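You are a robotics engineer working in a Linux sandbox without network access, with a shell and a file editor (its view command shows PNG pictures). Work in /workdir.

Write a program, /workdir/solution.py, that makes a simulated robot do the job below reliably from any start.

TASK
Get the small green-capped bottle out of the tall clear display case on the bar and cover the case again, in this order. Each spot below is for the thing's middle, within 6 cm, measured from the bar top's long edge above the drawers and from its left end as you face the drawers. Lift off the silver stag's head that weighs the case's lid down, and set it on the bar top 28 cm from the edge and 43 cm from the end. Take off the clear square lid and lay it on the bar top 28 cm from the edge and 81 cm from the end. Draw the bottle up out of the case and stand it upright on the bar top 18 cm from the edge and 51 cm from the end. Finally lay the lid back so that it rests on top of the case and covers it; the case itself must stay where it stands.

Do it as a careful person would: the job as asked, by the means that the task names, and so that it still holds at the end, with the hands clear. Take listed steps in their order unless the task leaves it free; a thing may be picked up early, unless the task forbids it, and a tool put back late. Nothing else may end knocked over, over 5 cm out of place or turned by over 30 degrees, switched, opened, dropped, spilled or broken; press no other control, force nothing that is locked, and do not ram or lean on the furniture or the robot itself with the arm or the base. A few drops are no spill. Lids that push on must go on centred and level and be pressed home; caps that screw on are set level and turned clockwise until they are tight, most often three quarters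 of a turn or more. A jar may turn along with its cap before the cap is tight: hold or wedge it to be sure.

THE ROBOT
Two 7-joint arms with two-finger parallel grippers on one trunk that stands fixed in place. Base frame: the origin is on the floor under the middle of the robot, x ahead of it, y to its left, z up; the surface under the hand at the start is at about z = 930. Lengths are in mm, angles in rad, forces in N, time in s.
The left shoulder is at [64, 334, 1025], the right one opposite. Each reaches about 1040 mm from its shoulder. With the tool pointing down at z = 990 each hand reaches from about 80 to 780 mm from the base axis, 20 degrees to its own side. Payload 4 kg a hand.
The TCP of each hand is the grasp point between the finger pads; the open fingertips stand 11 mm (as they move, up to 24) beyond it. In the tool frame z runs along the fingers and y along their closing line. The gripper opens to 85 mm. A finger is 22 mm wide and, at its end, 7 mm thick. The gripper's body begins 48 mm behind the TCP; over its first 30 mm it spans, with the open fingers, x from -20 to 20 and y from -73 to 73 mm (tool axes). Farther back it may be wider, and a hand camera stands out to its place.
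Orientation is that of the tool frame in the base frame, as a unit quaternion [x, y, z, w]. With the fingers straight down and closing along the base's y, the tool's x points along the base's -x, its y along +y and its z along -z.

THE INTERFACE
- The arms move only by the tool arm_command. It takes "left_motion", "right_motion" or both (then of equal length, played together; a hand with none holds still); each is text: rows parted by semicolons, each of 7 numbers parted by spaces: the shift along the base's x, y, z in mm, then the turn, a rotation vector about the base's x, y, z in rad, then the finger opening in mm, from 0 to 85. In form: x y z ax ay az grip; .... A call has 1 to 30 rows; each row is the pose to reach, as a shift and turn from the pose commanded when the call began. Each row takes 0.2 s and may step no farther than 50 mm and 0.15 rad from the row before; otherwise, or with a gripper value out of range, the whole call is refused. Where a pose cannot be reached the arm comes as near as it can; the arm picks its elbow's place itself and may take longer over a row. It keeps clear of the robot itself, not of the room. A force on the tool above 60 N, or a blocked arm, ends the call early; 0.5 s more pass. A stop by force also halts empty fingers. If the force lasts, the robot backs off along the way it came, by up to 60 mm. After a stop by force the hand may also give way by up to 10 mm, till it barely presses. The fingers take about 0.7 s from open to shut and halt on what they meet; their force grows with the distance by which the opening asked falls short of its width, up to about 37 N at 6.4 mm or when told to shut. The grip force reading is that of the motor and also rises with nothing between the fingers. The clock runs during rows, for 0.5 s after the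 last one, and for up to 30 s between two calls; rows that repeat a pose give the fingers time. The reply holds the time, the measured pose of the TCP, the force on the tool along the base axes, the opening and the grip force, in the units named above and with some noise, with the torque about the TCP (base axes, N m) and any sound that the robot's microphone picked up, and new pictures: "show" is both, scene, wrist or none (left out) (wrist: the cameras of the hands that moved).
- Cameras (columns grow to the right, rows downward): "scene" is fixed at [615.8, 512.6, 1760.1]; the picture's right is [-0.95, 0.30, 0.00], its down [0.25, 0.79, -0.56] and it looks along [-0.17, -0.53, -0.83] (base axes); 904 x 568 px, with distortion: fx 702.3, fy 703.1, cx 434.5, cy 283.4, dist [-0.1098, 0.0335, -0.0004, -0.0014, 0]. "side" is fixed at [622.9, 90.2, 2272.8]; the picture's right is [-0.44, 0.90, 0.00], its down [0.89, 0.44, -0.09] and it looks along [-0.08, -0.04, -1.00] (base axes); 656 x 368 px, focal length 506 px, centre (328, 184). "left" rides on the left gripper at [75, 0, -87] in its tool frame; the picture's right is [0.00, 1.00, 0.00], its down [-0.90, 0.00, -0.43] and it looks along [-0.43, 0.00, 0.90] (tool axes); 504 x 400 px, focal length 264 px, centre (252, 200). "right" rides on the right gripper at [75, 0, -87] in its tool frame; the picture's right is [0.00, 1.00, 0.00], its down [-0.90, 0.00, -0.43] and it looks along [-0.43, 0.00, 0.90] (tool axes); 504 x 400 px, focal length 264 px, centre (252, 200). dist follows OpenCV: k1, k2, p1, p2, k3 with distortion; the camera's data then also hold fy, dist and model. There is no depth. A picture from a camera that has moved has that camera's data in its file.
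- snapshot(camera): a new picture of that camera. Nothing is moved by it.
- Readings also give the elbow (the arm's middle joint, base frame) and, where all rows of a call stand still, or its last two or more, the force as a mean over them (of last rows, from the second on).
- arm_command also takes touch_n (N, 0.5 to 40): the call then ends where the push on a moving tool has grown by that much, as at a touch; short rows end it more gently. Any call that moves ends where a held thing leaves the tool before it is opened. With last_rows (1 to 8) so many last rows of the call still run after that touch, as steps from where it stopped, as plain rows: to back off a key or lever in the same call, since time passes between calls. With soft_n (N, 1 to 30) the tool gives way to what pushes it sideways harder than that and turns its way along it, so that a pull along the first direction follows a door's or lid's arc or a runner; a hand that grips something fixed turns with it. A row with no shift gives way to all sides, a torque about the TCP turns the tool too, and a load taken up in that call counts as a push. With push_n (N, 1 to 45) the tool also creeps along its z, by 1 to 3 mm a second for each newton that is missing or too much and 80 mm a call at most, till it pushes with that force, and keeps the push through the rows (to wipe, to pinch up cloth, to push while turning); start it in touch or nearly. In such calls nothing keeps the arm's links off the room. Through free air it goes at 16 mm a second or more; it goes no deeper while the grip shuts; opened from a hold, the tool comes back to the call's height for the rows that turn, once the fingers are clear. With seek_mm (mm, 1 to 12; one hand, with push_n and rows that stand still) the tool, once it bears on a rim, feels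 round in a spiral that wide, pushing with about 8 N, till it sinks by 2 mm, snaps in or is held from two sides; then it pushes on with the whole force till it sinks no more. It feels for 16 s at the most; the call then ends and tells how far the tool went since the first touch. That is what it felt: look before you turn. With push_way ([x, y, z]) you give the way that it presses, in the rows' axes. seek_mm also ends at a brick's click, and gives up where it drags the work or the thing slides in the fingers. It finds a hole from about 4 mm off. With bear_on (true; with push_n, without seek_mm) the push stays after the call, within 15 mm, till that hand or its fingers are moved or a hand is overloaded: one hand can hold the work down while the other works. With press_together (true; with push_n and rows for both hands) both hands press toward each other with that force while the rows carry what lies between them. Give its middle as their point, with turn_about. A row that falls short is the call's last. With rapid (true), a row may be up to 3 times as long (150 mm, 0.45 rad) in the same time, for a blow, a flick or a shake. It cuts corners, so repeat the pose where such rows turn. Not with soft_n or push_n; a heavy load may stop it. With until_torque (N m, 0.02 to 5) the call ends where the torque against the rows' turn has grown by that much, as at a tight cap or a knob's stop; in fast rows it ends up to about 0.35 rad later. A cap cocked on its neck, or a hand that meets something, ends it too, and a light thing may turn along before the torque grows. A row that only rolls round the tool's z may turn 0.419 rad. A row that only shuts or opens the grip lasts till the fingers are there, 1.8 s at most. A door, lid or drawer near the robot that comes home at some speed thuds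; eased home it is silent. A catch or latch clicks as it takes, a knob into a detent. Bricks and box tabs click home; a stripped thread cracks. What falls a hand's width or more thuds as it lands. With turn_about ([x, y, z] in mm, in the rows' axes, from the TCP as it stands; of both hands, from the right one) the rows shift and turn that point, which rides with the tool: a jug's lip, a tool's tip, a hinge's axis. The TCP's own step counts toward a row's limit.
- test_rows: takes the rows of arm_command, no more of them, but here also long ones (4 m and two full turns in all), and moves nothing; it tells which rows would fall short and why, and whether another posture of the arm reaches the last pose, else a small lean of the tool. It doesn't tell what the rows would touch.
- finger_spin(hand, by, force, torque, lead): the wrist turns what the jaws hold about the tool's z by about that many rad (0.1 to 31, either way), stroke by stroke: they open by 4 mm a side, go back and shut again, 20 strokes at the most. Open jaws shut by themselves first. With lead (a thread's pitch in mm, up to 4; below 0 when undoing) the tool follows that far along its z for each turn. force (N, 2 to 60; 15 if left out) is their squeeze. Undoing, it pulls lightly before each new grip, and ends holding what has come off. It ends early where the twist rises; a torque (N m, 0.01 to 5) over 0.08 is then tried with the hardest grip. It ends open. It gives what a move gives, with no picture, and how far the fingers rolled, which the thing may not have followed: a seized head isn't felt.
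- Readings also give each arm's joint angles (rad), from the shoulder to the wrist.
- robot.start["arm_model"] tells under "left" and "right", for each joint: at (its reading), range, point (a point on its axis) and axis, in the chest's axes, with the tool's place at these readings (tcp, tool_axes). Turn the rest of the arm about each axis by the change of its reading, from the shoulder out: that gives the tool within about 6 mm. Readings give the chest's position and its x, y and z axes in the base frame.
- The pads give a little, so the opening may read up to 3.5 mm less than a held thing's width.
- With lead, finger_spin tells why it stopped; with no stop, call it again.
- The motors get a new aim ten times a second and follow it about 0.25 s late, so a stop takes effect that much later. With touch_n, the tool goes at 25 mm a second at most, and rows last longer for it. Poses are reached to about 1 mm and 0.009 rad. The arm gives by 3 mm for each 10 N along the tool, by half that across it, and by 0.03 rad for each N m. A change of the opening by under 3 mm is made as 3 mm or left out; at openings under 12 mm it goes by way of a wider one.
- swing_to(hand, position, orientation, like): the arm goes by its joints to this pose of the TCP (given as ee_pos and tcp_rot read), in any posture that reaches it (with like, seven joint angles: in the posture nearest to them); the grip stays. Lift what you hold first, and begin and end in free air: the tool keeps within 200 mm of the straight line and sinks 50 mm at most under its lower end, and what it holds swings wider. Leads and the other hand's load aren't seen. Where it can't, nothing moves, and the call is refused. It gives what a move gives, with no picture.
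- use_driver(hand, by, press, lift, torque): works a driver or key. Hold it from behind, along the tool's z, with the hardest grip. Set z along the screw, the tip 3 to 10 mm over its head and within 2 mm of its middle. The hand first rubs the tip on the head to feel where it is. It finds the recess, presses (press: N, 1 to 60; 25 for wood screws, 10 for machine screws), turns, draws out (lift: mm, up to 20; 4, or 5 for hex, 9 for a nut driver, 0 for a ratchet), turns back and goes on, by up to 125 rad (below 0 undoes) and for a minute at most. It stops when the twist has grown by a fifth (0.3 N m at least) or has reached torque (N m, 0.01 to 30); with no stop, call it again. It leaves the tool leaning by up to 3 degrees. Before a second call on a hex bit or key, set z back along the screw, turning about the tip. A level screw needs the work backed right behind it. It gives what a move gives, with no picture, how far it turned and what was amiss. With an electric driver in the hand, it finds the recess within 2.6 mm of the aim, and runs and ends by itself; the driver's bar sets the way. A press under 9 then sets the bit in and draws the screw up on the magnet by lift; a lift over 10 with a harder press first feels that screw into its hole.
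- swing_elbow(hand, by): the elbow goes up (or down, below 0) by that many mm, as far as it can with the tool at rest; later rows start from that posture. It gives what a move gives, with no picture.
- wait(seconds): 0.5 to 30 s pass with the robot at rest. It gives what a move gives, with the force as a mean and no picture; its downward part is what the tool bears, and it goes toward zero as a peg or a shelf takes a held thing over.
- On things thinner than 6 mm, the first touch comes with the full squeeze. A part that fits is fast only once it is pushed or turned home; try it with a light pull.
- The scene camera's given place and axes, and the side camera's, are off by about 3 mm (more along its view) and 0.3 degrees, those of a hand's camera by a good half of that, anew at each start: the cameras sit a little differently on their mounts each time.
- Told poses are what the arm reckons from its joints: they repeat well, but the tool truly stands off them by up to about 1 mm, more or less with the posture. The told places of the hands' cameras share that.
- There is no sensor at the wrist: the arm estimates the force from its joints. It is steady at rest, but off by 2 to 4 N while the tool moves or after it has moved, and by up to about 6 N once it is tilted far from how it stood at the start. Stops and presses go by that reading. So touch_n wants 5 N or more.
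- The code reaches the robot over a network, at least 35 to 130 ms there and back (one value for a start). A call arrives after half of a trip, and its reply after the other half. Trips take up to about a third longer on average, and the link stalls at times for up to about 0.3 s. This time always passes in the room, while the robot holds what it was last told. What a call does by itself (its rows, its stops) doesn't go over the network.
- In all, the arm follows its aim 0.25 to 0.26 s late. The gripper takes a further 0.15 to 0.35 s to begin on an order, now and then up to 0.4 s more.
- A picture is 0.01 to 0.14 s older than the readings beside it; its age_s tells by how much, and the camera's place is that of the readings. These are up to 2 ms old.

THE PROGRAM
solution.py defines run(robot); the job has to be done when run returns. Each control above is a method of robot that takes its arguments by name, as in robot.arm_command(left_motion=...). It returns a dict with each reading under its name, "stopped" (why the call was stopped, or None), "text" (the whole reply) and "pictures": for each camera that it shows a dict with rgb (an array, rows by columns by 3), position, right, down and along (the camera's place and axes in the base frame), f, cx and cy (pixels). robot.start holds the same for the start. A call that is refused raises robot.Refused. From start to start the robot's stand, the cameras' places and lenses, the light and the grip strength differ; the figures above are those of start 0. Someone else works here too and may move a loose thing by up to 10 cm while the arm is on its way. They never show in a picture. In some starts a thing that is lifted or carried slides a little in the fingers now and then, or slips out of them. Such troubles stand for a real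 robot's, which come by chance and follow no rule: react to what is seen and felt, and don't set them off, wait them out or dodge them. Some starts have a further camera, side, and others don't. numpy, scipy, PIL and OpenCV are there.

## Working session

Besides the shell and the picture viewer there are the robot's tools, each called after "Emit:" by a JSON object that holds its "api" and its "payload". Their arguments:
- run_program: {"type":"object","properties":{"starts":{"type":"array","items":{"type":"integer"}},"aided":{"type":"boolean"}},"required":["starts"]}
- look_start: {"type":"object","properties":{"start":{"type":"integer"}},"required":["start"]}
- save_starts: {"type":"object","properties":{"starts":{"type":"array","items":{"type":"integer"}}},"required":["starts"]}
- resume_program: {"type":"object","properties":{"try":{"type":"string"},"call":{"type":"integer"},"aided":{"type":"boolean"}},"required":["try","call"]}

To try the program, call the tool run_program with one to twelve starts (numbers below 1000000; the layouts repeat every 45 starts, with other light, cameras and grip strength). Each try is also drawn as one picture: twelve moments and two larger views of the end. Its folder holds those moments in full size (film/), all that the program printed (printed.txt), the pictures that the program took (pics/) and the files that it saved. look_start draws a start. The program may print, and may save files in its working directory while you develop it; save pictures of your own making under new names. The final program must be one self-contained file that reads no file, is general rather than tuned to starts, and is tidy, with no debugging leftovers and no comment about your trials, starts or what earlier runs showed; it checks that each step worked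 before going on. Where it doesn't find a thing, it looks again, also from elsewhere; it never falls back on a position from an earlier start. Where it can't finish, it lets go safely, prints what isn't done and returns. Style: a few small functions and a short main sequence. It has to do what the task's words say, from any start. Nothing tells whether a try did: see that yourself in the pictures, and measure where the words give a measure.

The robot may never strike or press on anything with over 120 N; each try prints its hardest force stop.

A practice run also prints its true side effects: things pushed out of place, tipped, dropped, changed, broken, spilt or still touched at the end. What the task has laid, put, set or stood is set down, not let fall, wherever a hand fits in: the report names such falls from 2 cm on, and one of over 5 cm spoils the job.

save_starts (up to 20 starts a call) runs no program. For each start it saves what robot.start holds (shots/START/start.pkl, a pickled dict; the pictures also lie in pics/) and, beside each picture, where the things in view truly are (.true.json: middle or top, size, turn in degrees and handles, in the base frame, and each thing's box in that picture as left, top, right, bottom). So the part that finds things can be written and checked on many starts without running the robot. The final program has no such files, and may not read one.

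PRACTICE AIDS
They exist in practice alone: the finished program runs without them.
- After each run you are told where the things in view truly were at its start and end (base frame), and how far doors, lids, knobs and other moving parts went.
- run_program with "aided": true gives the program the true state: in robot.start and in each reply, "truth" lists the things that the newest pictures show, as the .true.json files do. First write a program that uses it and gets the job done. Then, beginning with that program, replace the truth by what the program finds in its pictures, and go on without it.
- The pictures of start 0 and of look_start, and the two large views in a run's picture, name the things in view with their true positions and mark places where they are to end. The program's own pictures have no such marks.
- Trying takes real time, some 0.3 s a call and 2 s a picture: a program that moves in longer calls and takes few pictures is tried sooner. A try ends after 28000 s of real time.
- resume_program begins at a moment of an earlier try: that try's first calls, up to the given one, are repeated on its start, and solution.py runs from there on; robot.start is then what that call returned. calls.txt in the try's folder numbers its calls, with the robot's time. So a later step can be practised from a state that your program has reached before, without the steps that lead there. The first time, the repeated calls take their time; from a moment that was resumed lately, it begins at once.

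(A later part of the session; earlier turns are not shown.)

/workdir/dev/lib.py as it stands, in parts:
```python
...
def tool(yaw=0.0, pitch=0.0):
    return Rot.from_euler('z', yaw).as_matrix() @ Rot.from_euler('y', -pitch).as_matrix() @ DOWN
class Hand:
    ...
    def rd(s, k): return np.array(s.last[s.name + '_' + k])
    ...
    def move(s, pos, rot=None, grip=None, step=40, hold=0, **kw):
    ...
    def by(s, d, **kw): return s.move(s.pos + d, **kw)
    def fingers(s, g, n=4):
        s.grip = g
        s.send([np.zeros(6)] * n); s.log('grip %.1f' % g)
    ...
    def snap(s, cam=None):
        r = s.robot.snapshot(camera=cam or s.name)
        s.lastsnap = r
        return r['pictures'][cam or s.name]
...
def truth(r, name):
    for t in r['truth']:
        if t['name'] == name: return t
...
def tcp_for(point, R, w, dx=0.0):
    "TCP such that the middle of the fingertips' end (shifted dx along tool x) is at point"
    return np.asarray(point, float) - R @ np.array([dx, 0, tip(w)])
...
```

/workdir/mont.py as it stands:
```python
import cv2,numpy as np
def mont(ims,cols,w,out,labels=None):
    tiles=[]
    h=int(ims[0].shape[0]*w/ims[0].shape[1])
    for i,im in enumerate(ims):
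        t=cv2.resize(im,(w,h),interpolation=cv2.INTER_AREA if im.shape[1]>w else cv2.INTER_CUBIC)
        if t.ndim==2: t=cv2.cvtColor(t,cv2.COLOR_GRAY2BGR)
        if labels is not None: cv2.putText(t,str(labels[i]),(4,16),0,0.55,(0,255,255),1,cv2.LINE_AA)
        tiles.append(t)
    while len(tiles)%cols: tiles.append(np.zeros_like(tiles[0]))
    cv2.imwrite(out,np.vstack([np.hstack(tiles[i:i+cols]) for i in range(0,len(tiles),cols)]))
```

View /workdir/v/a.png

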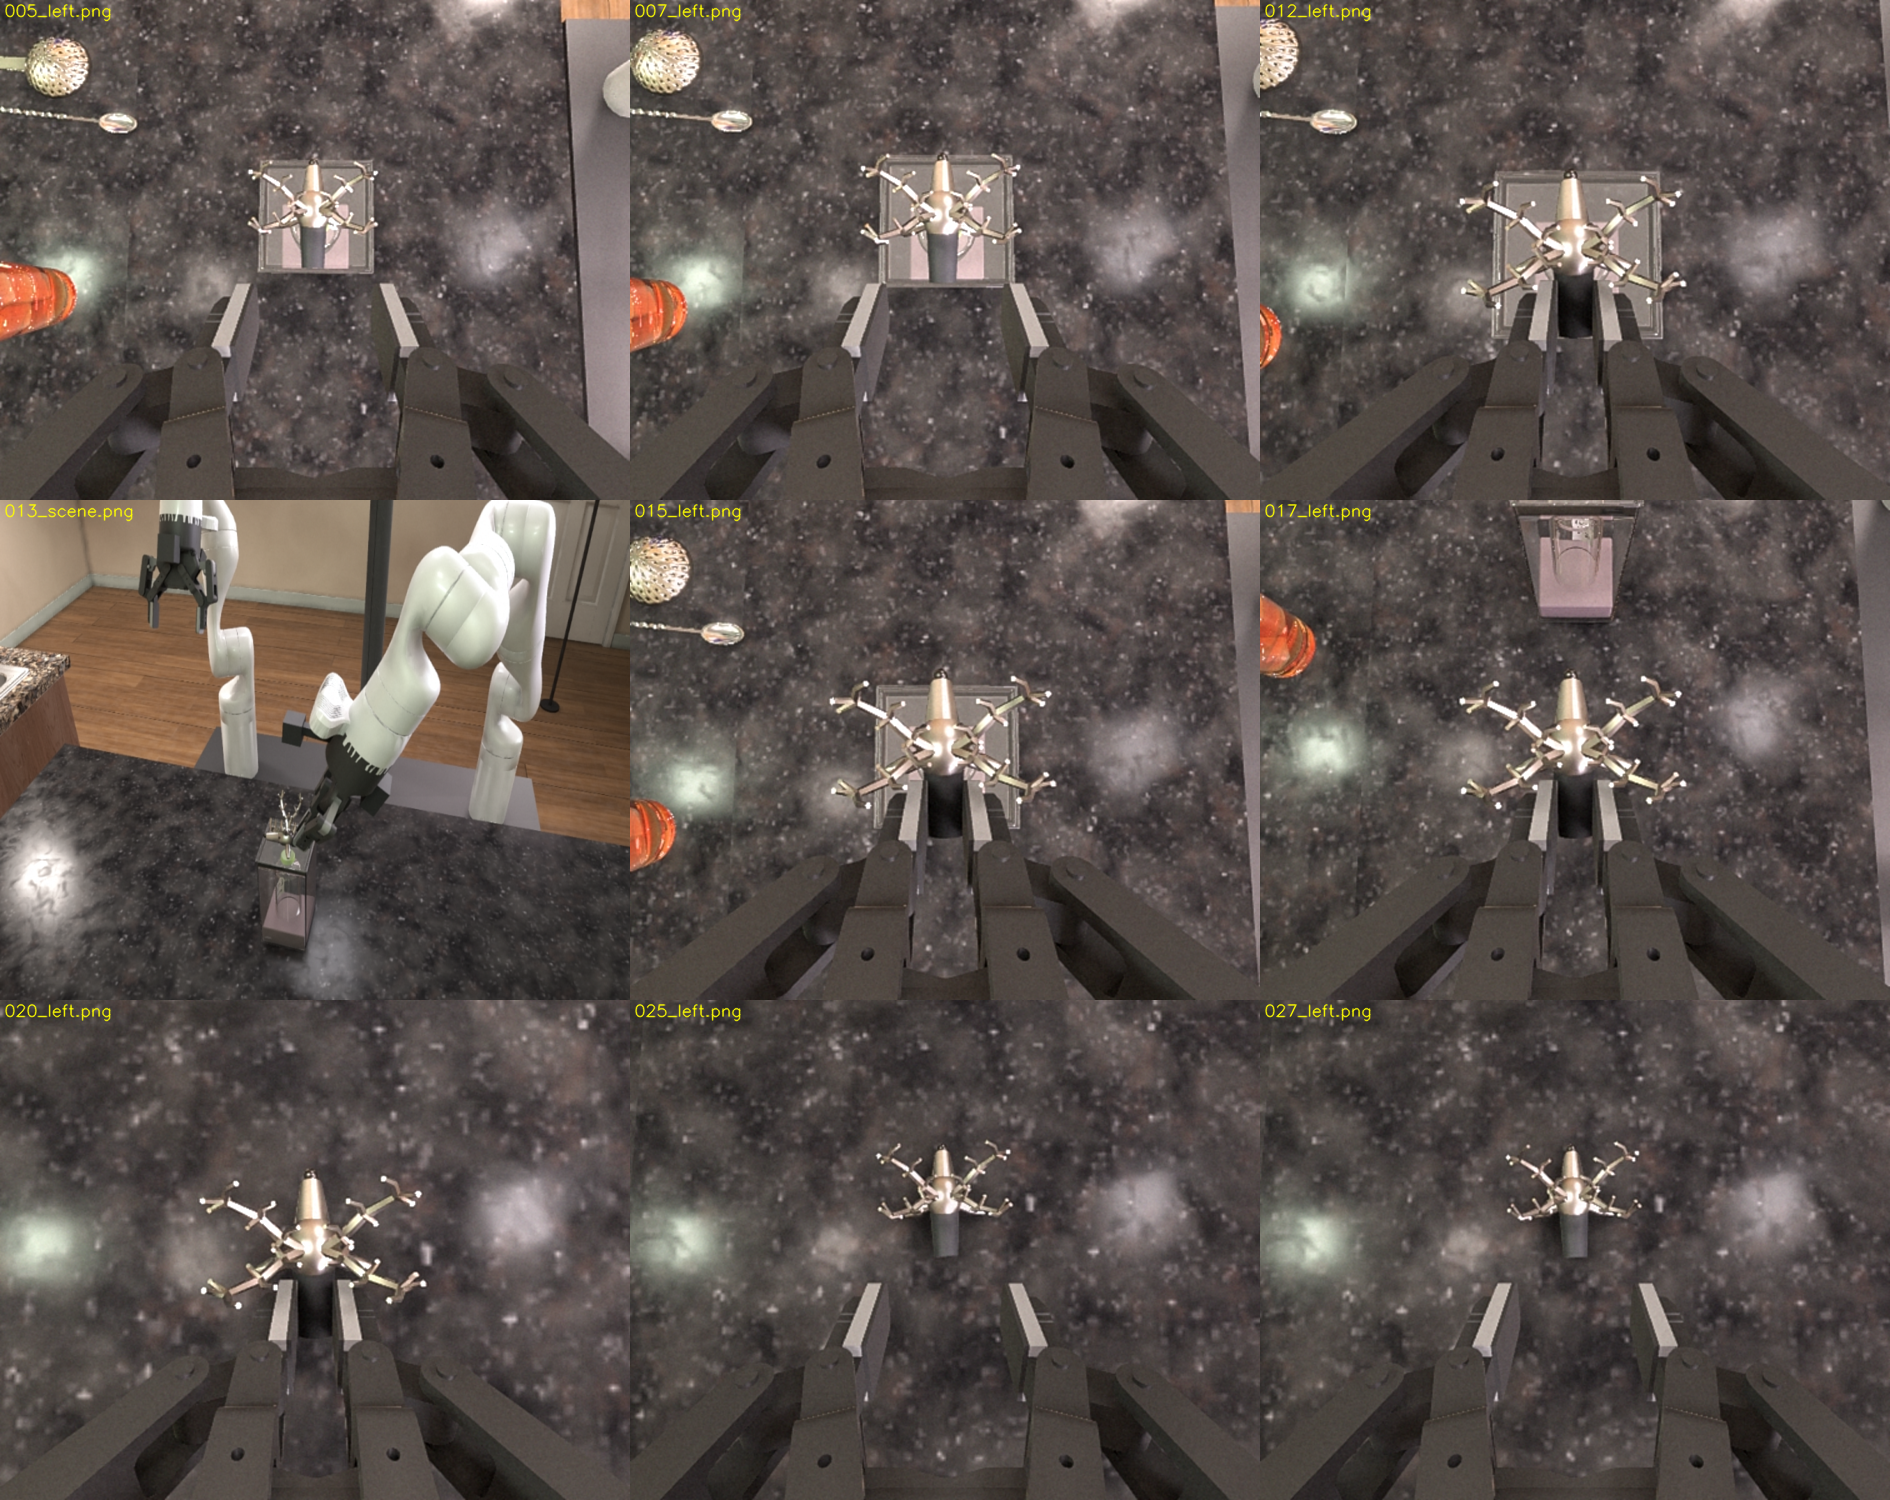

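```bash
cd /workdir; cat > dev/t5.py <<'E'
def rel(H,name):
    H.snap()
    t=truth(H.lastsnap,name)
    if t: print('   t %.1f rel'%H.last['time'],np.array(t['centre'])-H.pos,'yaw',t['yaw'],'tilt',t['tilt'],'w',H.rd('grip_width'),H.last['stopped'])
def run(robot):
    L=Hand(robot,'left'); Rr=Hand(robot,'right')
    c=np.array(truth(robot.start,'clear display case')['centre']); c[2]=1070
    R=tool(np.pi/2,np.radians(-25))
    Rr.move([330,-330,1200],tool(0,0.4))
    L.move(c+[-120,120,130],tool(0,0.4))
    g=tcp_for([c[0],c[1]+30,1075.0],R,14,-11)
    L.move(g-R[:,2]*50,R,grip=30)
    L.move(g,R,step=10)
    L.fingers(20); L.by([0,0,-5],step=0.5,touch_n=6); L.by([0,0,0.7])
    L.fingers(0); rel(L,'stag head pourer')
    L.log=lambda t:None
    for d in [[0,0,8]]*2+[[0,25,0]]*7+[[0,0,-25]]*6:
        L.by(d); rel(L,'stag head pourer')
E
cat dev/lib.py dev/t5.py > solution.py
```

```text
(no output)
```

Emit:
{"api": "run_program", "payload": {"starts": [4], "aided": true}}

```text
start 4: the program ran to its end; ended at 30 s after 39 calls; force stops 0; side effects: stag pourer is still touched; picture: runs/008_start4/film.png
truly, at the start (base frame, mm): stag head pourer middle [652.0, -1.0, 1099.0], turned 0.0 degrees; bar top top [747.0, 0.0, 930.0], turned -90.0 degrees; display case lid middle [650.0, 0.0, 1070.0], turned 0.0 degrees; clear display case middle [650.0, 0.0, 1000.0], turned 0.0 degrees
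truly, at the end (base frame, mm): stag head pourer middle [650.0, 174.0, 965.0], turned 2.0 degrees; bar top top [747.0, 0.0, 930.0], turned -90.0 degrees; display case lid middle [650.0, 0.0, 1070.0], turned 0.0 degrees; clear display case middle [650.0, 0.0, 1000.0], turned 0.0 degrees; top left bar cupboard drawer middle [621.0, 300.0, 777.0], slid to 0.0 (shut 0.0, open 455.0); ice cube middle [911.0, 53.0, 1020.0], turned -155.0 degrees; mixing glass middle [931.0, 63.0, 1005.0], turned -90.0 degrees; ice cube middle [931.0, 62.0, 1035.0], turned -52.0 degrees; ice cube middle [940.0, 43.0, 1019.0], turned -63.0 degrees; second left bar cupboard drawer middle [621.0, 300.0, 634.0], slid to 0.0 (shut 0.0, open 455.0); footed glass middle [968.0, 348.0, 988.0], turned -90.0 degrees
truly, parts that move: top left bar cupboard drawer slides from 0 (shut) to 455 (open) mm: 0 at the start, 0 to 0 on the way, 0 at the end; second left bar cupboard drawer slides from 0 (shut) to 455 (open) mm: 0 at the start, 0 to 0 on the way, 0 at the end
move       right t=1.6 pos [ 329.9 -329.9 1199.8] f [ 0.1 -2.9  2.1] tq [0.44 0.28 0.19] w 85.0 gf 0.1 stop=None []
move       left t=3.3 pos [ 530.9  120.1 1199.2] f [-0.2 -2.6  0.5] tq [ 0.37 -0.08  0.14] w 85.0 gf 0.0 stop=None []
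move       left t=6.6 pos [ 649.2   52.5 1149.2] f [-0.2 -1.7  0.6] tq [ 0.29 -0.3   0.07] w 30.4 gf 0.0 stop=None []
move       left t=8.4 pos [ 650.    30.4 1103.1] f [ 1.6 -0.1  1.7] tq [ 0.06 -0.01  0.01] w 30.4 gf 0.1 stop=None []
grip 20.0  left t=10.2 pos [ 650.2   29.9 1102.6] f [0.8 0.  2.2] tq [ 0.09 -0.1   0.05] w 20.3 gf 0.0 stop=None []
move       left t=12.8 pos [ 650.1   30.  1099.3] f [ 0.8 -2.   4.4] tq [ 0.31 -0.18  0.11] w 20.3 gf 0.0 stop=None []
move       left t=13.6 pos [ 650.    30.  1099.3] f [ 0.3 -2.   3.6] tq [ 0.31 -0.19  0.11] w 20.3 gf 0.1 stop=None []
grip 0.0   left t=15.8 pos [ 649.6   30.2 1099.5] f [-0.1 -2.1  4.7] tq [ 0.36 -0.21  0.08] w 16.0 gf 36.3 stop=None []
   t 15.8 rel [  0.4 -31.2  -0.5] yaw 2.0 tilt 1 w 16.0 None
   t 16.7 rel [  0.2 -31.5  -0.1] yaw 2.0 tilt 1 w 16.0 None
   t 17.6 rel [ -0.1 -31.4   0.1] yaw 2.0 tilt 1 w 16.0 None
   t 18.7 rel [  0.9 -31.5   0. ] yaw 2.0 tilt 1 w 16.0 None
   t 19.6 rel [  1.2 -30.9  -0.4] yaw 2.0 tilt 1 w 16.0 None
   t 20.5 rel [  0.5 -30.3   0. ] yaw 2.0 tilt 1 w 16.0 None
   t 21.6 rel [  0.7 -31.5   0.4] yaw 2.0 tilt 1 w 16.0 None
   t 22.6 rel [  1.  -30.3  -0.6] yaw 2.0 tilt 1 w 16.0 None
   t 23.5 rel [  0.7 -30.2  -0.3] yaw 2.0 tilt 1 w 16.0 None
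   t 24.6 rel [  0.1 -31.1  -0.6] yaw 2.0 tilt 1 w 16.0 None
   t 25.6 rel [  0.1 -31.3  -0.7] yaw 2.0 tilt 1 w 16.0 None
   t 26.5 rel [  0.8 -31.3  -0.5] yaw 2.0 tilt 1 w 16.0 None
   t 27.6 rel [  0.6 -31.7   0.1] yaw 2.0 tilt 1 w 16.0 None
   t 28.5 rel [  0.  -30.5  -0.1] yaw 2.0 tilt 1 w 16.0 None
   t 29.4 rel [ -0.2 -31.1  -1. ] yaw 2.0 tilt 1 w 16.0 None
   t 30.3 rel [ -0.4 -31.4  -0.1] yaw 2.0 tilt 1 w 16.0 None
```

```bash
cd /workdir; cat > dev/t6.py <<'E'
import numpy as np, pickle
from scipy.spatial.transform import Rotation as Rot
np.set_printoptions(precision=1, suppress=True, linewidth=200)
LEAN=np.radians(25)
class Trouble(Exception): pass
def attitude(heading, lean):
    return Rot.from_euler('yz', [-lean, heading]).as_matrix() @ np.diag([1.0, -1.0, -1.0])
def tip(w): return np.sqrt(57.15**2 - (37.6 - (85 - w) / 2)**2) - 31.5
def tcp_for(point, heading, w, lean=LEAN):
    return np.asarray(point, float) - attitude(heading, lean) @ np.array([-11, 0, tip(w)])
DATA=[]
class Hand:
    def __init__(s, robot, name):
        s.robot, s.name, s.last, s.grip = robot, name, robot.start, 85.0
        s.heading, s.lean = (-np.pi if name=='left' else np.pi), 0.0
    def rd(s, k): return np.array(s.last[s.name + '_' + k])
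    @property
    def pos(s): return s.rd('ee_pos')
    @property
    def rot(s): return Rot.from_quat(s.rd('tcp_rot')).as_matrix()
    def text(s, poses):
        return {s.name+'_motion':'; '.join(' '.join('%.4f' % v for v in np.r_[p-s.pos, Rot.from_matrix(R@s.rot.T).as_rotvec(), s.grip]) for p,R in poses)}
    def go(s, pos, heading=None, lean=None, grip=None, step=40, hold=0, **kw):
        if grip is not None: s.grip=grip
        a=np.r_[s.pos,s.heading,s.lean]; b=np.r_[pos, s.heading if heading is None else heading, s.lean if lean is None else lean]
        n=int(max(1,np.ceil(np.linalg.norm((b-a)[:3])/step),np.ceil(np.linalg.norm((b-a)[3:])/0.13)))
        way=[a+(b-a)*(i+1)/n for i in range(n)]+[b]*hold
        for i in range(0,len(way),20):
            s.last=s.robot.arm_command(**s.text([(w[:3],attitude(*w[3:])) for w in way[i:i+20]]),**kw)
            s.heading,s.lean=way[i:i+20][-1][3:]
            if s.last['stopped']: break
        print('go %s t=%.1f pos %s err %.1f f %s w %.1f gf %.1f %s' % (s.name[0], s.last['time'], s.pos, np.linalg.norm(s.pos-pos), s.rd('ft_force'), s.rd('grip_width'), s.rd('grip_force'), (s.last['stopped'] or '')[:70]), *[l for l in s.last['text'].split('\n') if 'heard' in l or 'reach' in l])
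        if s.last['stopped'] and 'left the tool' in s.last['stopped']: s.see('LOST'); s.robot.wait(seconds=2); s.see('LOST'); s.see('LOST','scene'); raise Trouble('lost')
        if not s.last['stopped'] and np.linalg.norm(s.pos-pos)>6 and 'touch_n' not in kw: raise Trouble('short')
    def by(s,d,**kw): s.go(s.pos+d,**kw)
    def fingers(s,g): s.go(s.pos,grip=g,hold=2)
    def see(s,label,cam=None):
        r=s.robot.snapshot(camera=cam or s.name)
        T={t['name']:t for t in r['truth'] if 'centre' in t}
        DATA.append(dict(label=label,pic=r['pictures'][cam or s.name],truth=T,pos=s.pos,rot=s.rot,w=s.rd('grip_width'),hand=s.name))
        print('  --',label,'; '.join('%s %s y%s t%s'%(k,np.array(T[n]['centre']),T[n]['yaw'],T[n]['tilt']) for k,n in NAMES.items() if n in T))
        return {k:(np.array(T[n]['centre']),np.radians(T[n]['yaw'])) for k,n in NAMES.items() if n in T}
NAMES=dict(stag='stag head pourer',lid='display case lid',case='clear display case',bottle='green-capped bottle')
def job(robot):
    L=Hand(robot,'left'); R=Hand(robot,'right')
    c=np.array([t for t in robot.start['truth'] if t['name']==NAMES['case']][0]['centre']); c[2]=1070
    c0=c.copy()
    q=-np.pi/2
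    L.go([420,420,1180],q,LEAN); L.see('bar')
    L.go(c+[0,60,85],q,LEAN); T=L.see('stag far')
    s,yaw=T['stag']; g=tcp_for([s[0]-2,s[1]+31,1075],q,16)
    L.go(g+[0,15,35],grip=32); T=L.see('stag near')
    s,yaw=T['stag']; g=tcp_for([s[0]-2,s[1]+31,1075],q,16)
    L.go(g,step=10); L.fingers(24); L.by([0,0,-8],step=0.8,touch_n=6)
    L.fingers(0); L.see('stag held'); g=L.pos
    L.by([0,0,15],step=8); L.see('stag held')
    L.go(g+[0,190,15],step=25); L.see('stag held')
    L.go(g+[0,190,-133],step=25); L.see('stag held')
    L.by([0,0,-18],step=1.5,touch_n=7); L.fingers(32)
    L.by([0,20,45],step=15); L.see('stag down')
    L.by([-20,0,120]); L.see('stag down')
    L.go([c0[0]-180,c0[1]+260,1180],0.0)
    R.go([400,-250,1180],0.0,LEAN); R.see('bar')
    R.go(c+[-31,0,70]); T=R.see('lid on case')
    l,yaw=T['lid']; g=tcp_for([l[0]-4,l[1],1066],0,74)
    R.go(g+[0,0,20]); T=R.see('lid on case')
    l,yaw=T['lid']; g=tcp_for([l[0]-4,l[1],1066],0,74)
    R.go(g,step=8); R.see('lid on case'); R.fingers(77); R.fingers(60); R.see('lid held')
    R.by([0,0,15],step=4); R.see('lid held')
    R.go(g+[0,-195,15],step=25); R.see('lid held')
    R.go(g+[0,-195,-127],step=25); R.see('lid held')
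    R.by([0,0,-18],step=1.5,touch_n=7); R.fingers(85)
    R.by([-30,0,60],step=20); R.see('lid on bar')
    R.by([-100,-30,130]); R.see('lid on bar')
    L.go(c+[-31,0,70],grip=32); T=L.see('bottle in case')
    b=T['bottle'][0]; g=tcp_for([b[0]-4,b[1],1040],0,20)
    L.go(g+[0,0,40]); T=L.see('bottle in case')
    b=T['bottle'][0]; g=tcp_for([b[0]-4,b[1],1040],0,20)
    L.go(g,step=5,touch_n=8); L.see('bottle in case')
    L.fingers(24); L.fingers(0)
    L.by([0,0,20],step=5); L.see('bottle held')
    L.go(g+[0,0,125],step=15); L.see('bottle held')
    d=np.array([-100,105,0])
    L.go(g+d+[0,0,125],step=20); L.see('bottle held')
    L.go(g+d+[0,0,-17],step=20); L.see('bottle held')
    L.by([0,0,-20],step=1.5,touch_n=7); L.fingers(50)
    L.by([-30,0,70],step=15); L.see('bottle on bar')
    L.by([-60,130,70],grip=85); L.see('bottle on bar')
    R.go(c+[-31,-195,20]); T=R.see('lid on bar')
    l,yaw=T['lid']; R.go(l+[-31,0,60]); T=R.see('lid on bar')
    l,yaw=T['lid']; yaw=(yaw+np.pi/4)%(np.pi/2)-np.pi/4
    g=tcp_for([l[0]-4*np.cos(yaw),l[1]-4*np.sin(yaw),934],yaw,85)
    R.go(g+[0,0,15],yaw); R.go(g,step=8); R.see('lid on bar'); R.by([0,0,-10],step=1,touch_n=6); R.by([0,0,4])
    R.fingers(77); R.fingers(60); R.see('lid held'); g=R.pos
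    R.by([0,0,15],step=4); R.see('lid held')
    R.go(g+[0,0,155],0.0,step=25); T=R.see('lid held')
    off=T['lid'][0]-R.pos
    R.go(c-off+[0,0,15],step=25); T=R.see('lid held')
    off=T['lid'][0]-R.pos; c[:2]=T['case'][0][:2]
    R.go(c-off+[0,0,6],step=25); R.see('lid held')
    R.by([0,0,-12],step=1,touch_n=6); R.see('lid held')
    R.fingers(85); R.go(c+[-31,0,70],step=15); R.see('lid on case')
    print(robot.test_rows(right_motion='0 0 30 0 0 0 85; 0 0 200 0 0 0 85'))
    print(robot.test_rows(right_motion='-100 0 0 0 0 0 85')['text'])
    R.by([-150,-200,40])
def run(robot):
    try: job(robot)
    except Trouble as e: print('TROUBLE',e)
    pickle.dump(DATA,open('data.pkl','wb'))
E
cp dev/t6.py solution.py
```

```text
(no output)
```

Emit:
{"api": "run_program", "payload": {"starts": [0,4], "aided": true}}

```text
start 0: the program ran to its end; ended at 106 s after 91 calls; force stops 0; side effects: none; picture: runs/009_start0/film.png
truly, at the start (base frame, mm): stag head pourer middle [652.0, 49.0, 1099.0], turned 0.0 degrees; bar top top [748.0, 50.0, 930.0], turned -90.0 degrees; display case lid middle [650.0, 50.0, 1070.0], turned 0.0 degrees; clear display case middle [650.0, 50.0, 1000.0], turned 0.0 degrees
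truly, at the end (base frame, mm): stag head pourer middle [651.0, 238.0, 956.0], turned 1.0 degrees; bar top top [748.0, 50.0, 930.0], turned -90.0 degrees; display case lid middle [650.0, -95.0, 933.0], turned 0.0 degrees; green-capped bottle middle [552.0, 156.0, 976.0], turned -90.0 degrees; clear display case middle [650.0, 51.0, 1000.0], turned 0.0 degrees; green bottle cap middle [552.0, 156.0, 1023.0], turned -90.0 degrees; ice cube middle [911.0, 103.0, 1020.0], turned -155.0 degrees; ice cube middle [931.0, 112.0, 1035.0], turned -52.0 degrees; ice cube middle [940.0, 93.0, 1019.0], turned -63.0 degrees; mixing glass middle [931.0, 113.0, 1005.0], turned -90.0 degrees; julep strainer middle [979.0, -145.0, 941.0], turned -94.0 degrees; bar spoon middle [968.0, -86.0, 938.0], turned 174.0 degrees; hip flask cap middle [872.0, -393.0, 1022.0], turned -102.0 degrees; gift box lid middle [942.0, -352.0, 1053.0], turned to -0.0 degrees (shut 0.0, open 170.0); round hip flask middle [872.0, -393.0, 977.0], turned -102.0 degrees; playing card box middle [971.0, -311.0, 975.0], turned -49.0 degrees
truly, parts that move: top left bar cupboard drawer slides from 0 (shut) to 455 (open) mm: 0 at the start, 0 to 0 on the way, 0 at the end; second left bar cupboard drawer slides from 0 (shut) to 455 (open) mm: 0 at the start, 0 to 0 on the way, 0 at the end; gift box lid turns from 0 (shut) to 170 (open) degrees: -0 at the start, -0 to -0 on the way, -0 at the end
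ttle on bar stag [651. 238. 956.] y1.0 t1; lid [ 651. -145.  933.] y0.0 t0; case [ 650.   51. 1000.] y0.0 t0; bottle [552. 156. 976.] y-90.0 t0
go r t=86.8 pos [ 619.4 -145.  1089.6] err 0.6 f [-0.7  0.8 -0.1] w 85.2 gf 0.1 
  -- lid on bar stag [651. 238. 956.] y1.0 t1; lid [ 651. -145.  933.] y0.0 t0; case [ 650.   51. 1000.] y0.0 t0; bottle [552. 156. 976.] y-90.0 t0
go r t=88.8 pos [ 620.3 -145.6  994.1] err 1.3 f [-0.9  0.3 -1.2] w 85.2 gf 0.1 
  -- lid on bar stag [651. 238. 956.] y1.0 t1; lid [ 651. -145.  933.] y0.0 t0; case [ 650.   51. 1000.] y0.0 t0; bottle [552. 156. 976.] y-90.0 t0
go r t=90.1 pos [ 652.3 -144.7  963.5] err 0.7 f [ 0.3 -1.5 -0.1] w 85.2 gf 0.0 
go r t=91.1 pos [ 652.  -145.7  948.8] err 0.8 f [ 0.4 -0.2  0.8] w 85.2 gf 0.0 
  -- lid on bar stag [651. 238. 956.] y1.0 t1; lid [ 651. -145.  933.] y0.0 t0; case [ 650.   51. 1000.] y0.0 t0; bottle [552. 156. 976.] y-90.0 t0
go r t=94.0 pos [ 652.  -144.9  944.2] err 5.5 f [0.  0.6 1.9] w 85.2 gf 0.5 stopped in row 10 (right hand): the force on the tool changed by as mu
go r t=94.8 pos [ 651.6 -145.4  947.3] err 1.1 f [ 0.2  0.  -0.9] w 85.2 gf 0.1 
go r t=96.1 pos [ 651.2 -145.2  947.7] err 0.6 f [-0.4  0.8 -0.9] w 77.2 gf 0.1 
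go r t=98.0 pos [ 651.4 -145.2  948.3] err 0.6 f [0.  1.1 0.6] w 74.0 gf 36.2 
  -- lid held stag [651. 238. 956.] y1.0 t1; lid [ 651. -145.  933.] y0.0 t0; case [ 650.   51. 1000.] y0.0 t0; bottle [552. 156. 976.] y-90.0 t0
go r t=99.6 pos [ 651.  -145.6  962.1] err 1.3 f [-1.2 -0.8 -2.6] w 74.0 gf 36.7 
  -- lid held stag [651. 238. 956.] y1.0 t1; lid [ 651. -145.  947.] y0.0 t0; case [ 650.   51. 1000.] y0.0 t0; bottle [552. 156. 976.] y-90.0 t0
go r t=101.5 pos [ 651.  -144.7 1104. ] err 0.9 f [-1.4  1.1 -0.9] w 74.0 gf 37.3 
  -- lid held stag [651. 238. 956.] y1.0 t1; lid [ 651. -144. 1089.] y0.0 t0; case [ 650.   51. 1000.] y0.0 t0; bottle [552. 156. 976.] y-90.0 t0
go r t=103.0 pos [ 651.5  -53.2 1101.5] err 102.5 f [-1.4  0.5 -2.6] w 60.4 gf 0.1 stopped in row 4 (right hand): the held thing left the tool; the comma heard: thud
  -- LOST stag [651. 238. 956.] y1.0 t1; lid [650. -95. 933.] y0.0 t0; case [ 650.   51. 1000.] y0.0 t0; bottle [552. 156. 976.] y-90.0 t0
  -- LOST stag [651. 238. 956.] y1.0 t1; lid [650. -95. 933.] y0.0 t0; case [ 650.   51. 1000.] y0.0 t0; bottle [552. 156. 976.] y-90.0 t0
  -- LOST stag [651. 238. 956.] y1.0 t1; lid [650. -95. 933.] y0.0 t0; case [ 650.   51. 1000.] y0.0 t0; bottle [552. 156. 976.] y-90.0 t0
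TROUBLE lost

start 4: the program ran to its end; ended at 109 s after 91 calls; force stops 0; side effects: none; picture: runs/009_start4/film.png
truly, at the start (base frame, mm): stag head pourer middle [652.0, -1.0, 1099.0], turned 0.0 degrees; bar top top [747.0, 0.0, 930.0], turned -90.0 degrees; display case lid middle [650.0, 0.0, 1070.0], turned 0.0 degrees; clear display case middle [650.0, 0.0, 1000.0], turned 0.0 degrees
truly, at the end (base frame, mm): stag head pourer middle [649.0, 189.0, 956.0], turned 0.0 degrees; bar top top [747.0, 0.0, 930.0], turned -90.0 degrees; display case lid middle [594.0, -159.0, 933.0], turned 21.0 degrees; green-capped bottle middle [549.0, 105.0, 976.0], turned -91.0 degrees; clear display case middle [650.0, 0.0, 1000.0], turned 0.0 degrees; green bottle cap middle [549.0, 105.0, 1023.0], turned -91.0 degrees; ice cube middle [911.0, 53.0, 1020.0], turned -155.0 degrees; ice cube middle [931.0, 62.0, 1035.0], turned -52.0 degrees; ice cube middle [940.0, 43.0, 1019.0], turned -63.0 degrees; mixing glass middle [931.0, 63.0, 1005.0], turned -90.0 degrees; julep strainer middle [979.0, -195.0, 941.0], turned -94.0 degrees; bar spoon middle [968.0, -136.0, 938.0], turned 174.0 degrees
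truly, parts that move: top left bar cupboard drawer slides from 0 (shut) to 455 (open) mm: 0 at the start, 0 to 0 on the way, 0 at the end; second left bar cupboard drawer slides from 0 (shut) to 455 (open) mm: 0 at the start, 0 to 0 on the way, 0 at the end; gift box lid turns from 0 (shut) to 170 (open) degrees: -0 at the start, -0 to -0 on the way, -0 at the end
9. 956.] y0.0 t1; lid [ 651. -195.  933.] y0.0 t0; case [ 650.    0. 1000.] y0.0 t0; bottle [549. 105. 976.] y-91.0 t0
go r t=90.6 pos [ 617.6 -195.5 1091.2] err 1.9 f [-0.8 -1.1 -0.9] w 84.6 gf 0.2 
  -- lid on bar stag [649. 189. 956.] y0.0 t1; lid [ 651. -195.  933.] y0.0 t0; case [ 650.    0. 1000.] y0.0 t0; bottle [549. 105. 976.] y-91.0 t0
go r t=92.7 pos [ 620.7 -194.5  992.7] err 0.9 f [-0.6 -1.6  0.8] w 84.6 gf 0.1 
  -- lid on bar stag [649. 189. 956.] y0.0 t1; lid [ 593. -150.  933.] y7.0 t0; case [ 650.    0. 1000.] y0.0 t0; bottle [549. 105. 976.] y-91.0 t0
go r t=93.8 pos [ 594.1 -150.   963.1] err 1.0 f [ 0.  -4.5  3.2] w 84.6 gf 0.0 
go r t=94.8 pos [ 594.1 -150.2  950.1] err 1.0 f [-0.6 -1.2  2.4] w 84.6 gf 0.1 
  -- lid on bar stag [649. 189. 956.] y0.0 t1; lid [ 593. -150.  933.] y7.0 t0; case [ 650.    0. 1000.] y0.0 t0; bottle [549. 105. 976.] y-91.0 t0
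go r t=97.8 pos [ 593.8 -149.9  944.9] err 4.8 f [-0.6 -1.6  2.7] w 84.6 gf 1.0 stopped in row 10 (right hand): the force on the tool changed by as mu
go r t=98.5 pos [ 594.2 -150.2  948.3] err 0.8 f [ 0.3 -3.1 -0.7] w 84.6 gf 0.1 
go r t=99.7 pos [ 594.3 -150.2  948.4] err 0.1 f [-0.5 -3.1  0.4] w 76.8 gf 0.0 
go r t=100.9 pos [ 594.2 -150.2  948.8] err 0.4 f [-1.3 -3.2  0.7] w 74.1 gf 36.6 
  -- lid held stag [649. 189. 956.] y0.0 t1; lid [ 593. -151.  933.] y7.0 t0; case [ 650.    0. 1000.] y0.0 t0; bottle [549. 105. 976.] y-91.0 t0
go r t=102.5 pos [ 593.7 -150.1  963.2] err 0.8 f [-0.2 -2.7 -3.1] w 74.1 gf 36.4 
  -- lid held stag [649. 189. 956.] y0.0 t1; lid [ 592. -151.  948.] y7.0 t1; case [ 650.    0. 1000.] y0.0 t0; bottle [549. 105. 976.] y-91.0 t0
go r t=104.3 pos [ 594.4 -150.7 1104.1] err 0.6 f [-1.1 -2.2 -0.2] w 74.1 gf 36.7 
  -- lid held stag [649. 189. 956.] y0.0 t1; lid [ 593. -151. 1089.] y0.0 t0; case [ 650.    0. 1000.] y0.0 t0; bottle [549. 105. 976.] y-91.0 t0
go r t=106.3 pos [ 647.4  -10.5 1099.2] err 11.6 f [-1.2 -3.5  0.9] w 60.1 gf 0.0 stopped in row 7 (right hand): the held thing left the tool; the comma heard: thud
  -- LOST stag [649. 189. 956.] y0.0 t1; lid [ 594. -159.  937.] y20.0 t178; case [ 650.    0. 1000.] y0.0 t0; bottle [549. 105. 976.] y-91.0 t0
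  -- LOST stag [649. 189. 956.] y0.0 t1; lid [ 594. -159.  933.] y21.0 t180; case [ 650.    0. 1000.] y0.0 t0; bottle [549. 105. 976.] y-91.0 t0
  -- LOST stag [649. 189. 956.] y0.0 t1; lid [ 594. -159.  933.] y21.0 t180; case [ 650.    0. 1000.] y0.0 t0; bottle [549. 105. 976.] y-91.0 t0
TROUBLE lost
```

```bash
cd /workdir; ls runs/009_start0; cat > dev/rel.py <<'E'
import pickle,sys,numpy as np
np.set_printoptions(precision=1,suppress=True)
N=dict(stag='stag head pourer',lid='display case lid',bottle='green-capped bottle')
for d in sys.argv[1:]:
    print(d)
    for e in pickle.load(open(d+'/data.pkl','rb')):
        if 'held' in e['label']:
            t=e['truth'].get(N[e['label'].split()[0]])
            if t: print('  ',e['label'],e['pos'],'rel',np.array(t['centre'])-e['pos'],t['yaw'],t['tilt'],e['w'])
E
python3 dev/rel.py runs/009_start0 runs/009_start4; tail -12 runs/009_start0/calls.txt;  python3 -c "
from mont import *
import pickle
D=pickle.load(open('runs/009_start0/data.pkl','rb'))
D=[D[i] for i in (0,1,2,7,9,10,11,12,13,14,15,17,19,20,21,24,26,28,29,30)]
mont([e['pic']['rgb'][...,::-1].copy() for e in D],4,490,'v/a.png',[e['label'] for e in D])
"
```

```text
calls.txt
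data.pkl
film
film.png
pics
printed.txt
solution.py
runs/009_start0
   stag held [ 650.2   81.2 1099.3] rel [ -0.2 -32.2   0.7] 0.0 2 15.6
   stag held [ 650.1   80.7 1114.1] rel [ -0.1 -32.7  -0.1] 1.0 2 15.6
   stag held [ 650.1  271.4 1113.8] rel [ -0.1 -32.4   0.2] 1.0 2 15.6
   stag held [650.1 271.2 966.4] rel [ -0.1 -32.2  -0.4] 1.0 2 15.6
   lid held [ 648.5   50.4 1084.8] rel [  1.5   0.6 -14.8] 0.0 0 74.0
   lid held [ 649.1   50.4 1099.3] rel [  0.9   0.6 -15.3] 0.0 0 74.0
   lid held [ 648.8 -144.7 1100.4] rel [  1.2  -0.3 -18.4] 0.0 3 74.0
   lid held [ 649.7 -145.9  957.4] rel [  1.3   0.9 -18.4] 0.0 3 74.0
   bottle held [ 644.6   51.4 1087.5] rel [  5.4  -1.4 -62.5] -90.0 0 21.2
   bottle held [ 645.3   50.7 1191.9] rel [  5.7  -0.7 -61.9] -89.0 0 21.2
   bottle held [ 544.8  156.2 1193.4] rel [  5.2  -1.2 -62.4] -90.0 1 21.2
   bottle held [ 545.1  156.2 1050.6] rel [  5.9  -1.2 -62.6] -90.0 0 21.2
   lid held [ 651.4 -145.2  948.3] rel [ -0.4   0.2 -15.3] 0.0 0 74.0
   lid held [ 651.  -145.6  962.1] rel [  0.    0.6 -15.1] 0.0 0 74.0
   lid held [ 651.  -144.7 1104. ] rel [  0.    0.7 -15. ] 0.0 0 74.0
runs/009_start4
   stag held [ 648.9   30.5 1099.5] rel [  0.1 -31.5   0.5] 0.0 2 16.0
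   stag held [ 649.8   30.9 1109.5] rel [ -0.8 -30.9   0.5] 0.0 2 16.0
   stag held [ 649.5  219.9 1113.7] rel [ -0.5 -30.9   0.3] 0.0 3 16.0
   stag held [648.7 220.8 966.9] rel [  0.3 -30.8   0.1] 0.0 2 15.6
   lid held [ 650.2    0.2 1085. ] rel [  0.8  -0.2 -15. ] 0.0 0 74.1
   lid held [ 650.     0.2 1099.7] rel [  1.   -0.2 -14.7] 0.0 1 74.1
   lid held [ 650.6 -194.9 1100.4] rel [  0.4  -0.1 -15.4] 0.0 0 74.1
   lid held [ 650.1 -195.2  957.3] rel [  0.9   0.2 -15.3] 0.0 0 74.1
   bottle held [ 645.7    0.2 1087.6] rel [  4.3  -0.2 -63.6] -90.0 0 21.1
   bottle held [ 645.3   -0.2 1192.4] rel [  4.7   0.2 -63.4] -91.0 0 21.1
   bottle held [ 545.   105.4 1192.5] rel [  5.   -0.4 -63.5] -91.0 0 21.1
   bottle held [ 545.7  104.6 1050.6] rel [  4.3   0.4 -63.6] -90.0 0 21.1
   lid held [ 594.2 -150.2  948.8] rel [ -1.2  -0.8 -15.8] 7.0 0 74.1
   lid held [ 593.7 -150.1  963.2] rel [ -1.7  -0.9 -15.2] 7.0 1 74.1
   lid held [ 594.4 -150.7 1104.1] rel [ -1.4  -0.3 -15.1] 0.0 0 74.1
80 96.1 s arm_command
81 98.0 s arm_command
82 98.1 s snapshot
83 99.6 s arm_command
84 99.7 s snapshot
85 101.5 s arm_command
86 101.6 s snapshot
87 103.0 s arm_command
88 103.1 s snapshot
89 105.8 s wait
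90 105.9 s snapshot
91 106.0 s snapshot
```

View /workdir/v/a.png

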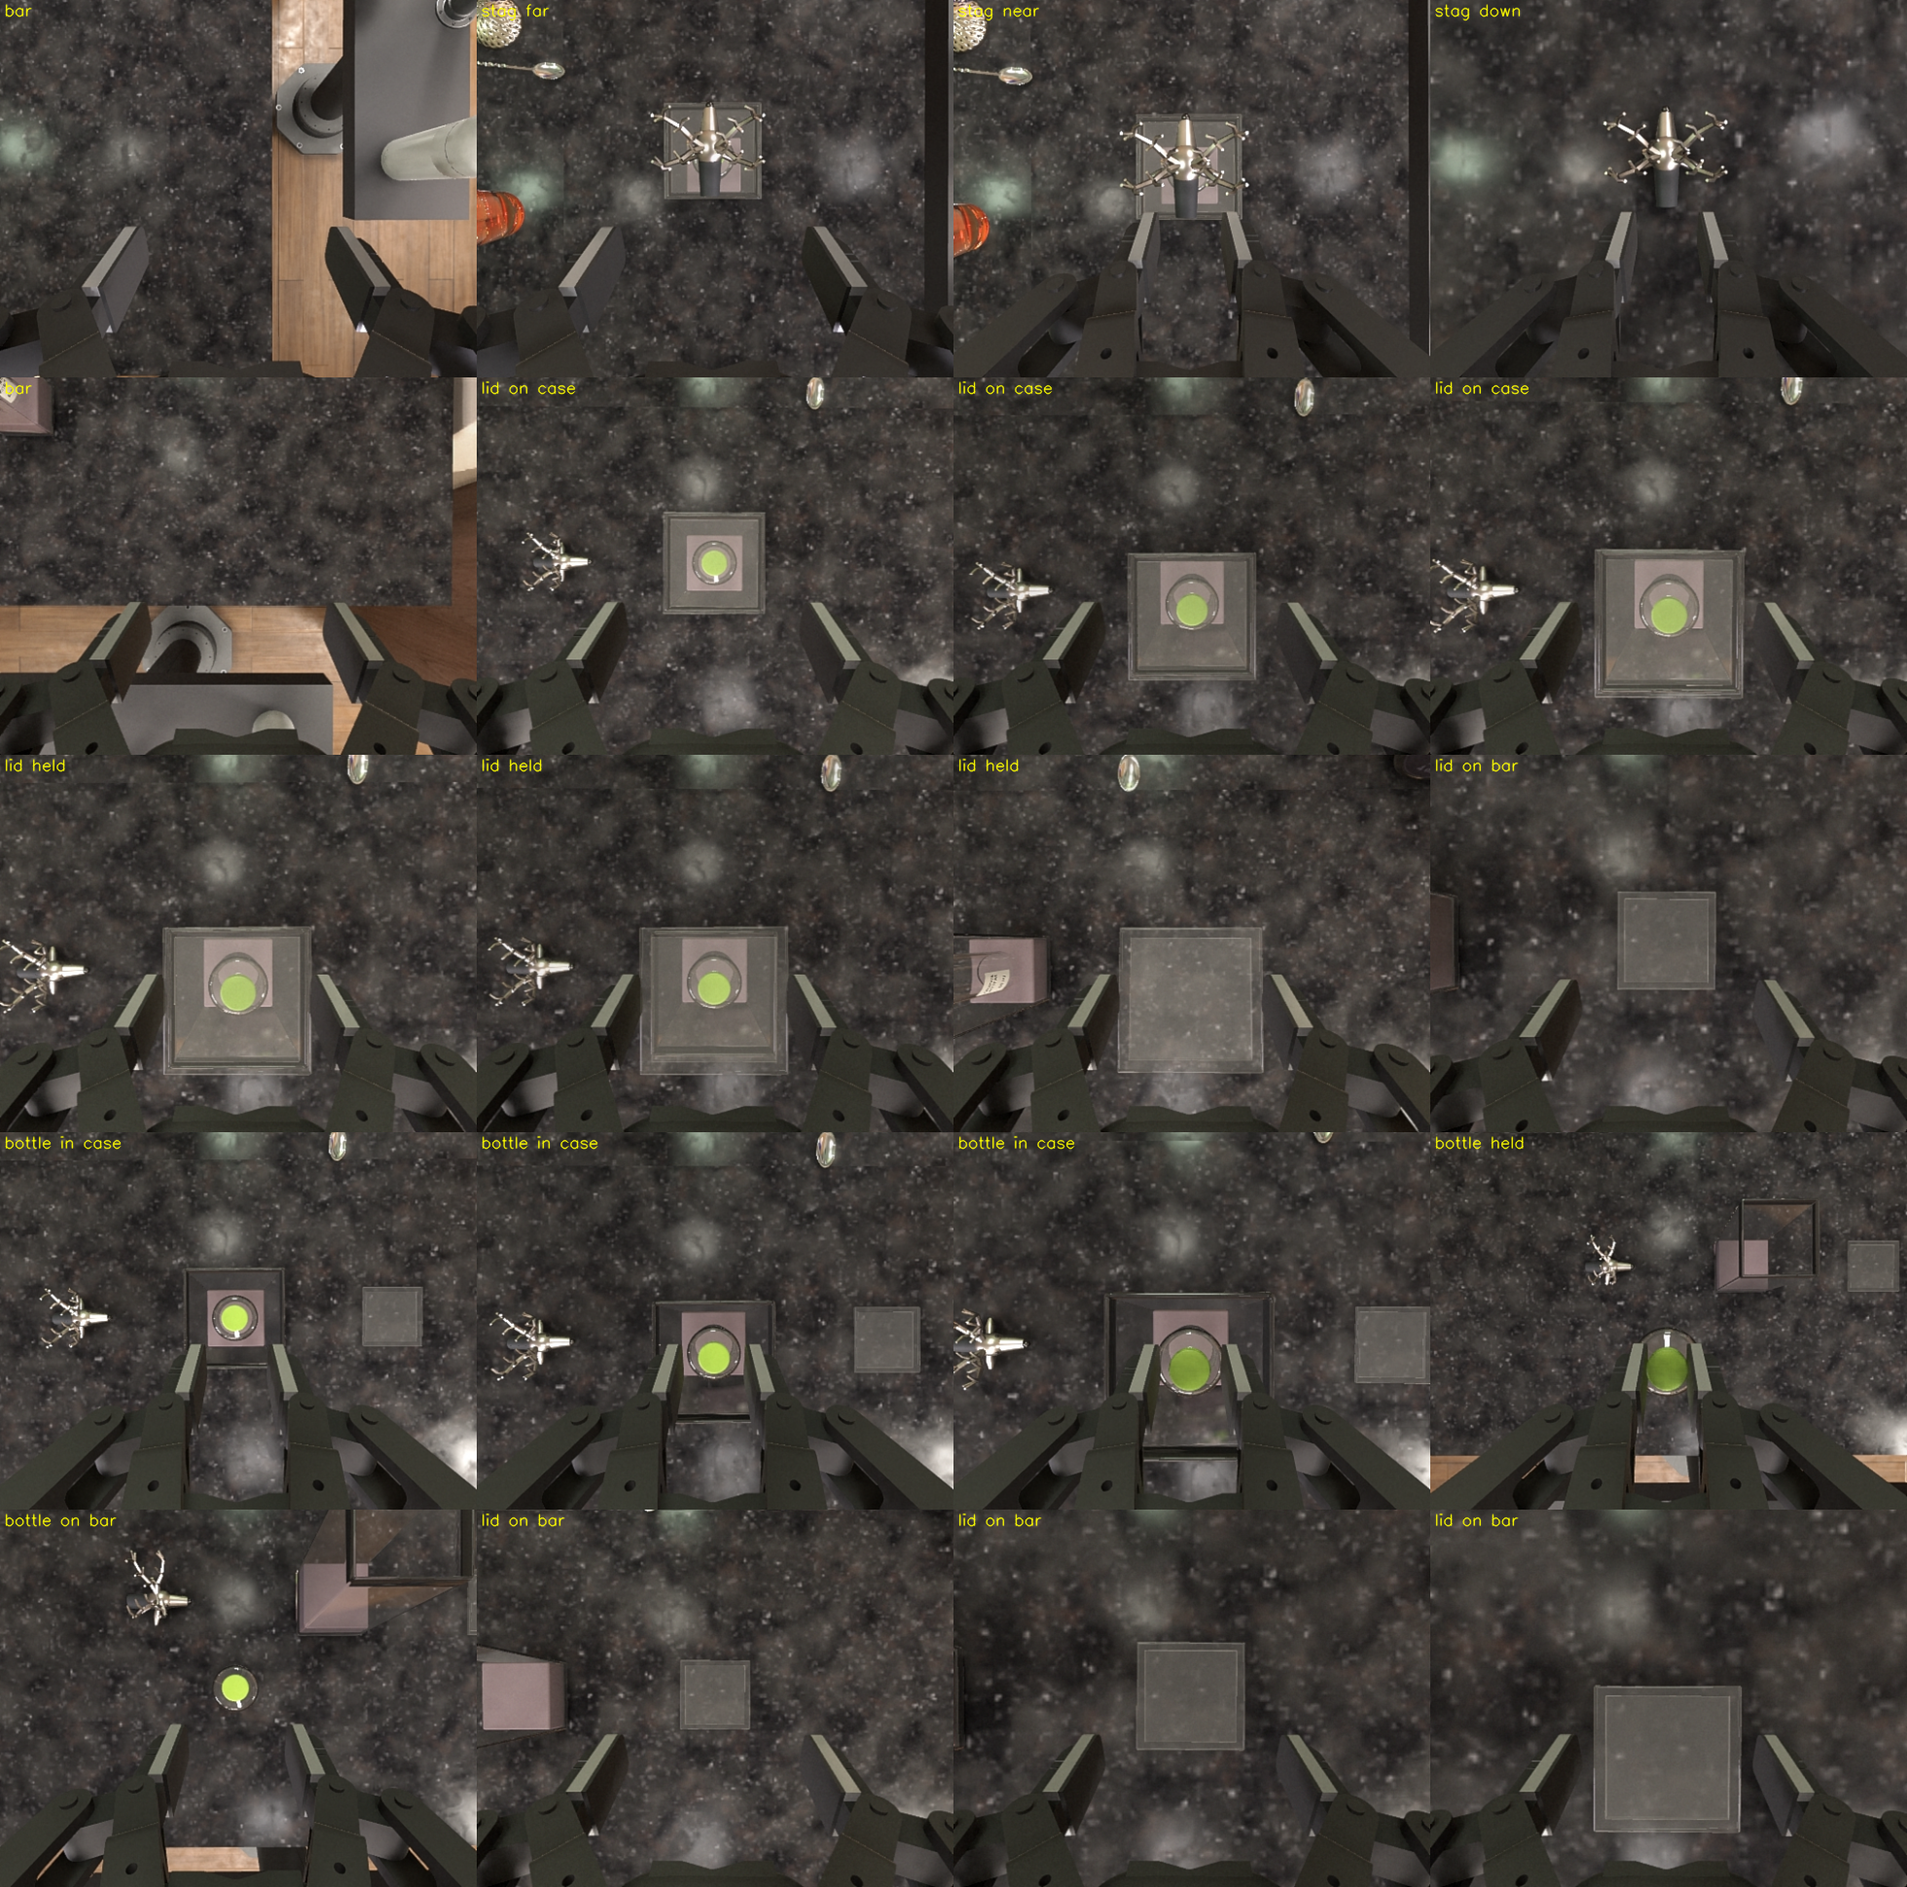

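```bash
cd /workdir; sed -n '1,/^NAMES/p' dev/t6.py > dev/lib2.py; cat > dev/t7.py <<'E'
def run(robot):
    R=Hand(robot,'right'); R.heading,R.lean,R.grip=0.0,LEAN,60
    p=R.pos
    def rel():
        T=R.see('lid held'); print('      rel',T['lid'][0]-R.pos)
    rel()
    try:
        for d in (190,0,190,0):
            R.go(p+[0,d,0],step=10); rel()
    except Trouble as e: print(e)
E
cat dev/lib2.py dev/t7.py > solution.py
```

```text
(no output)
```

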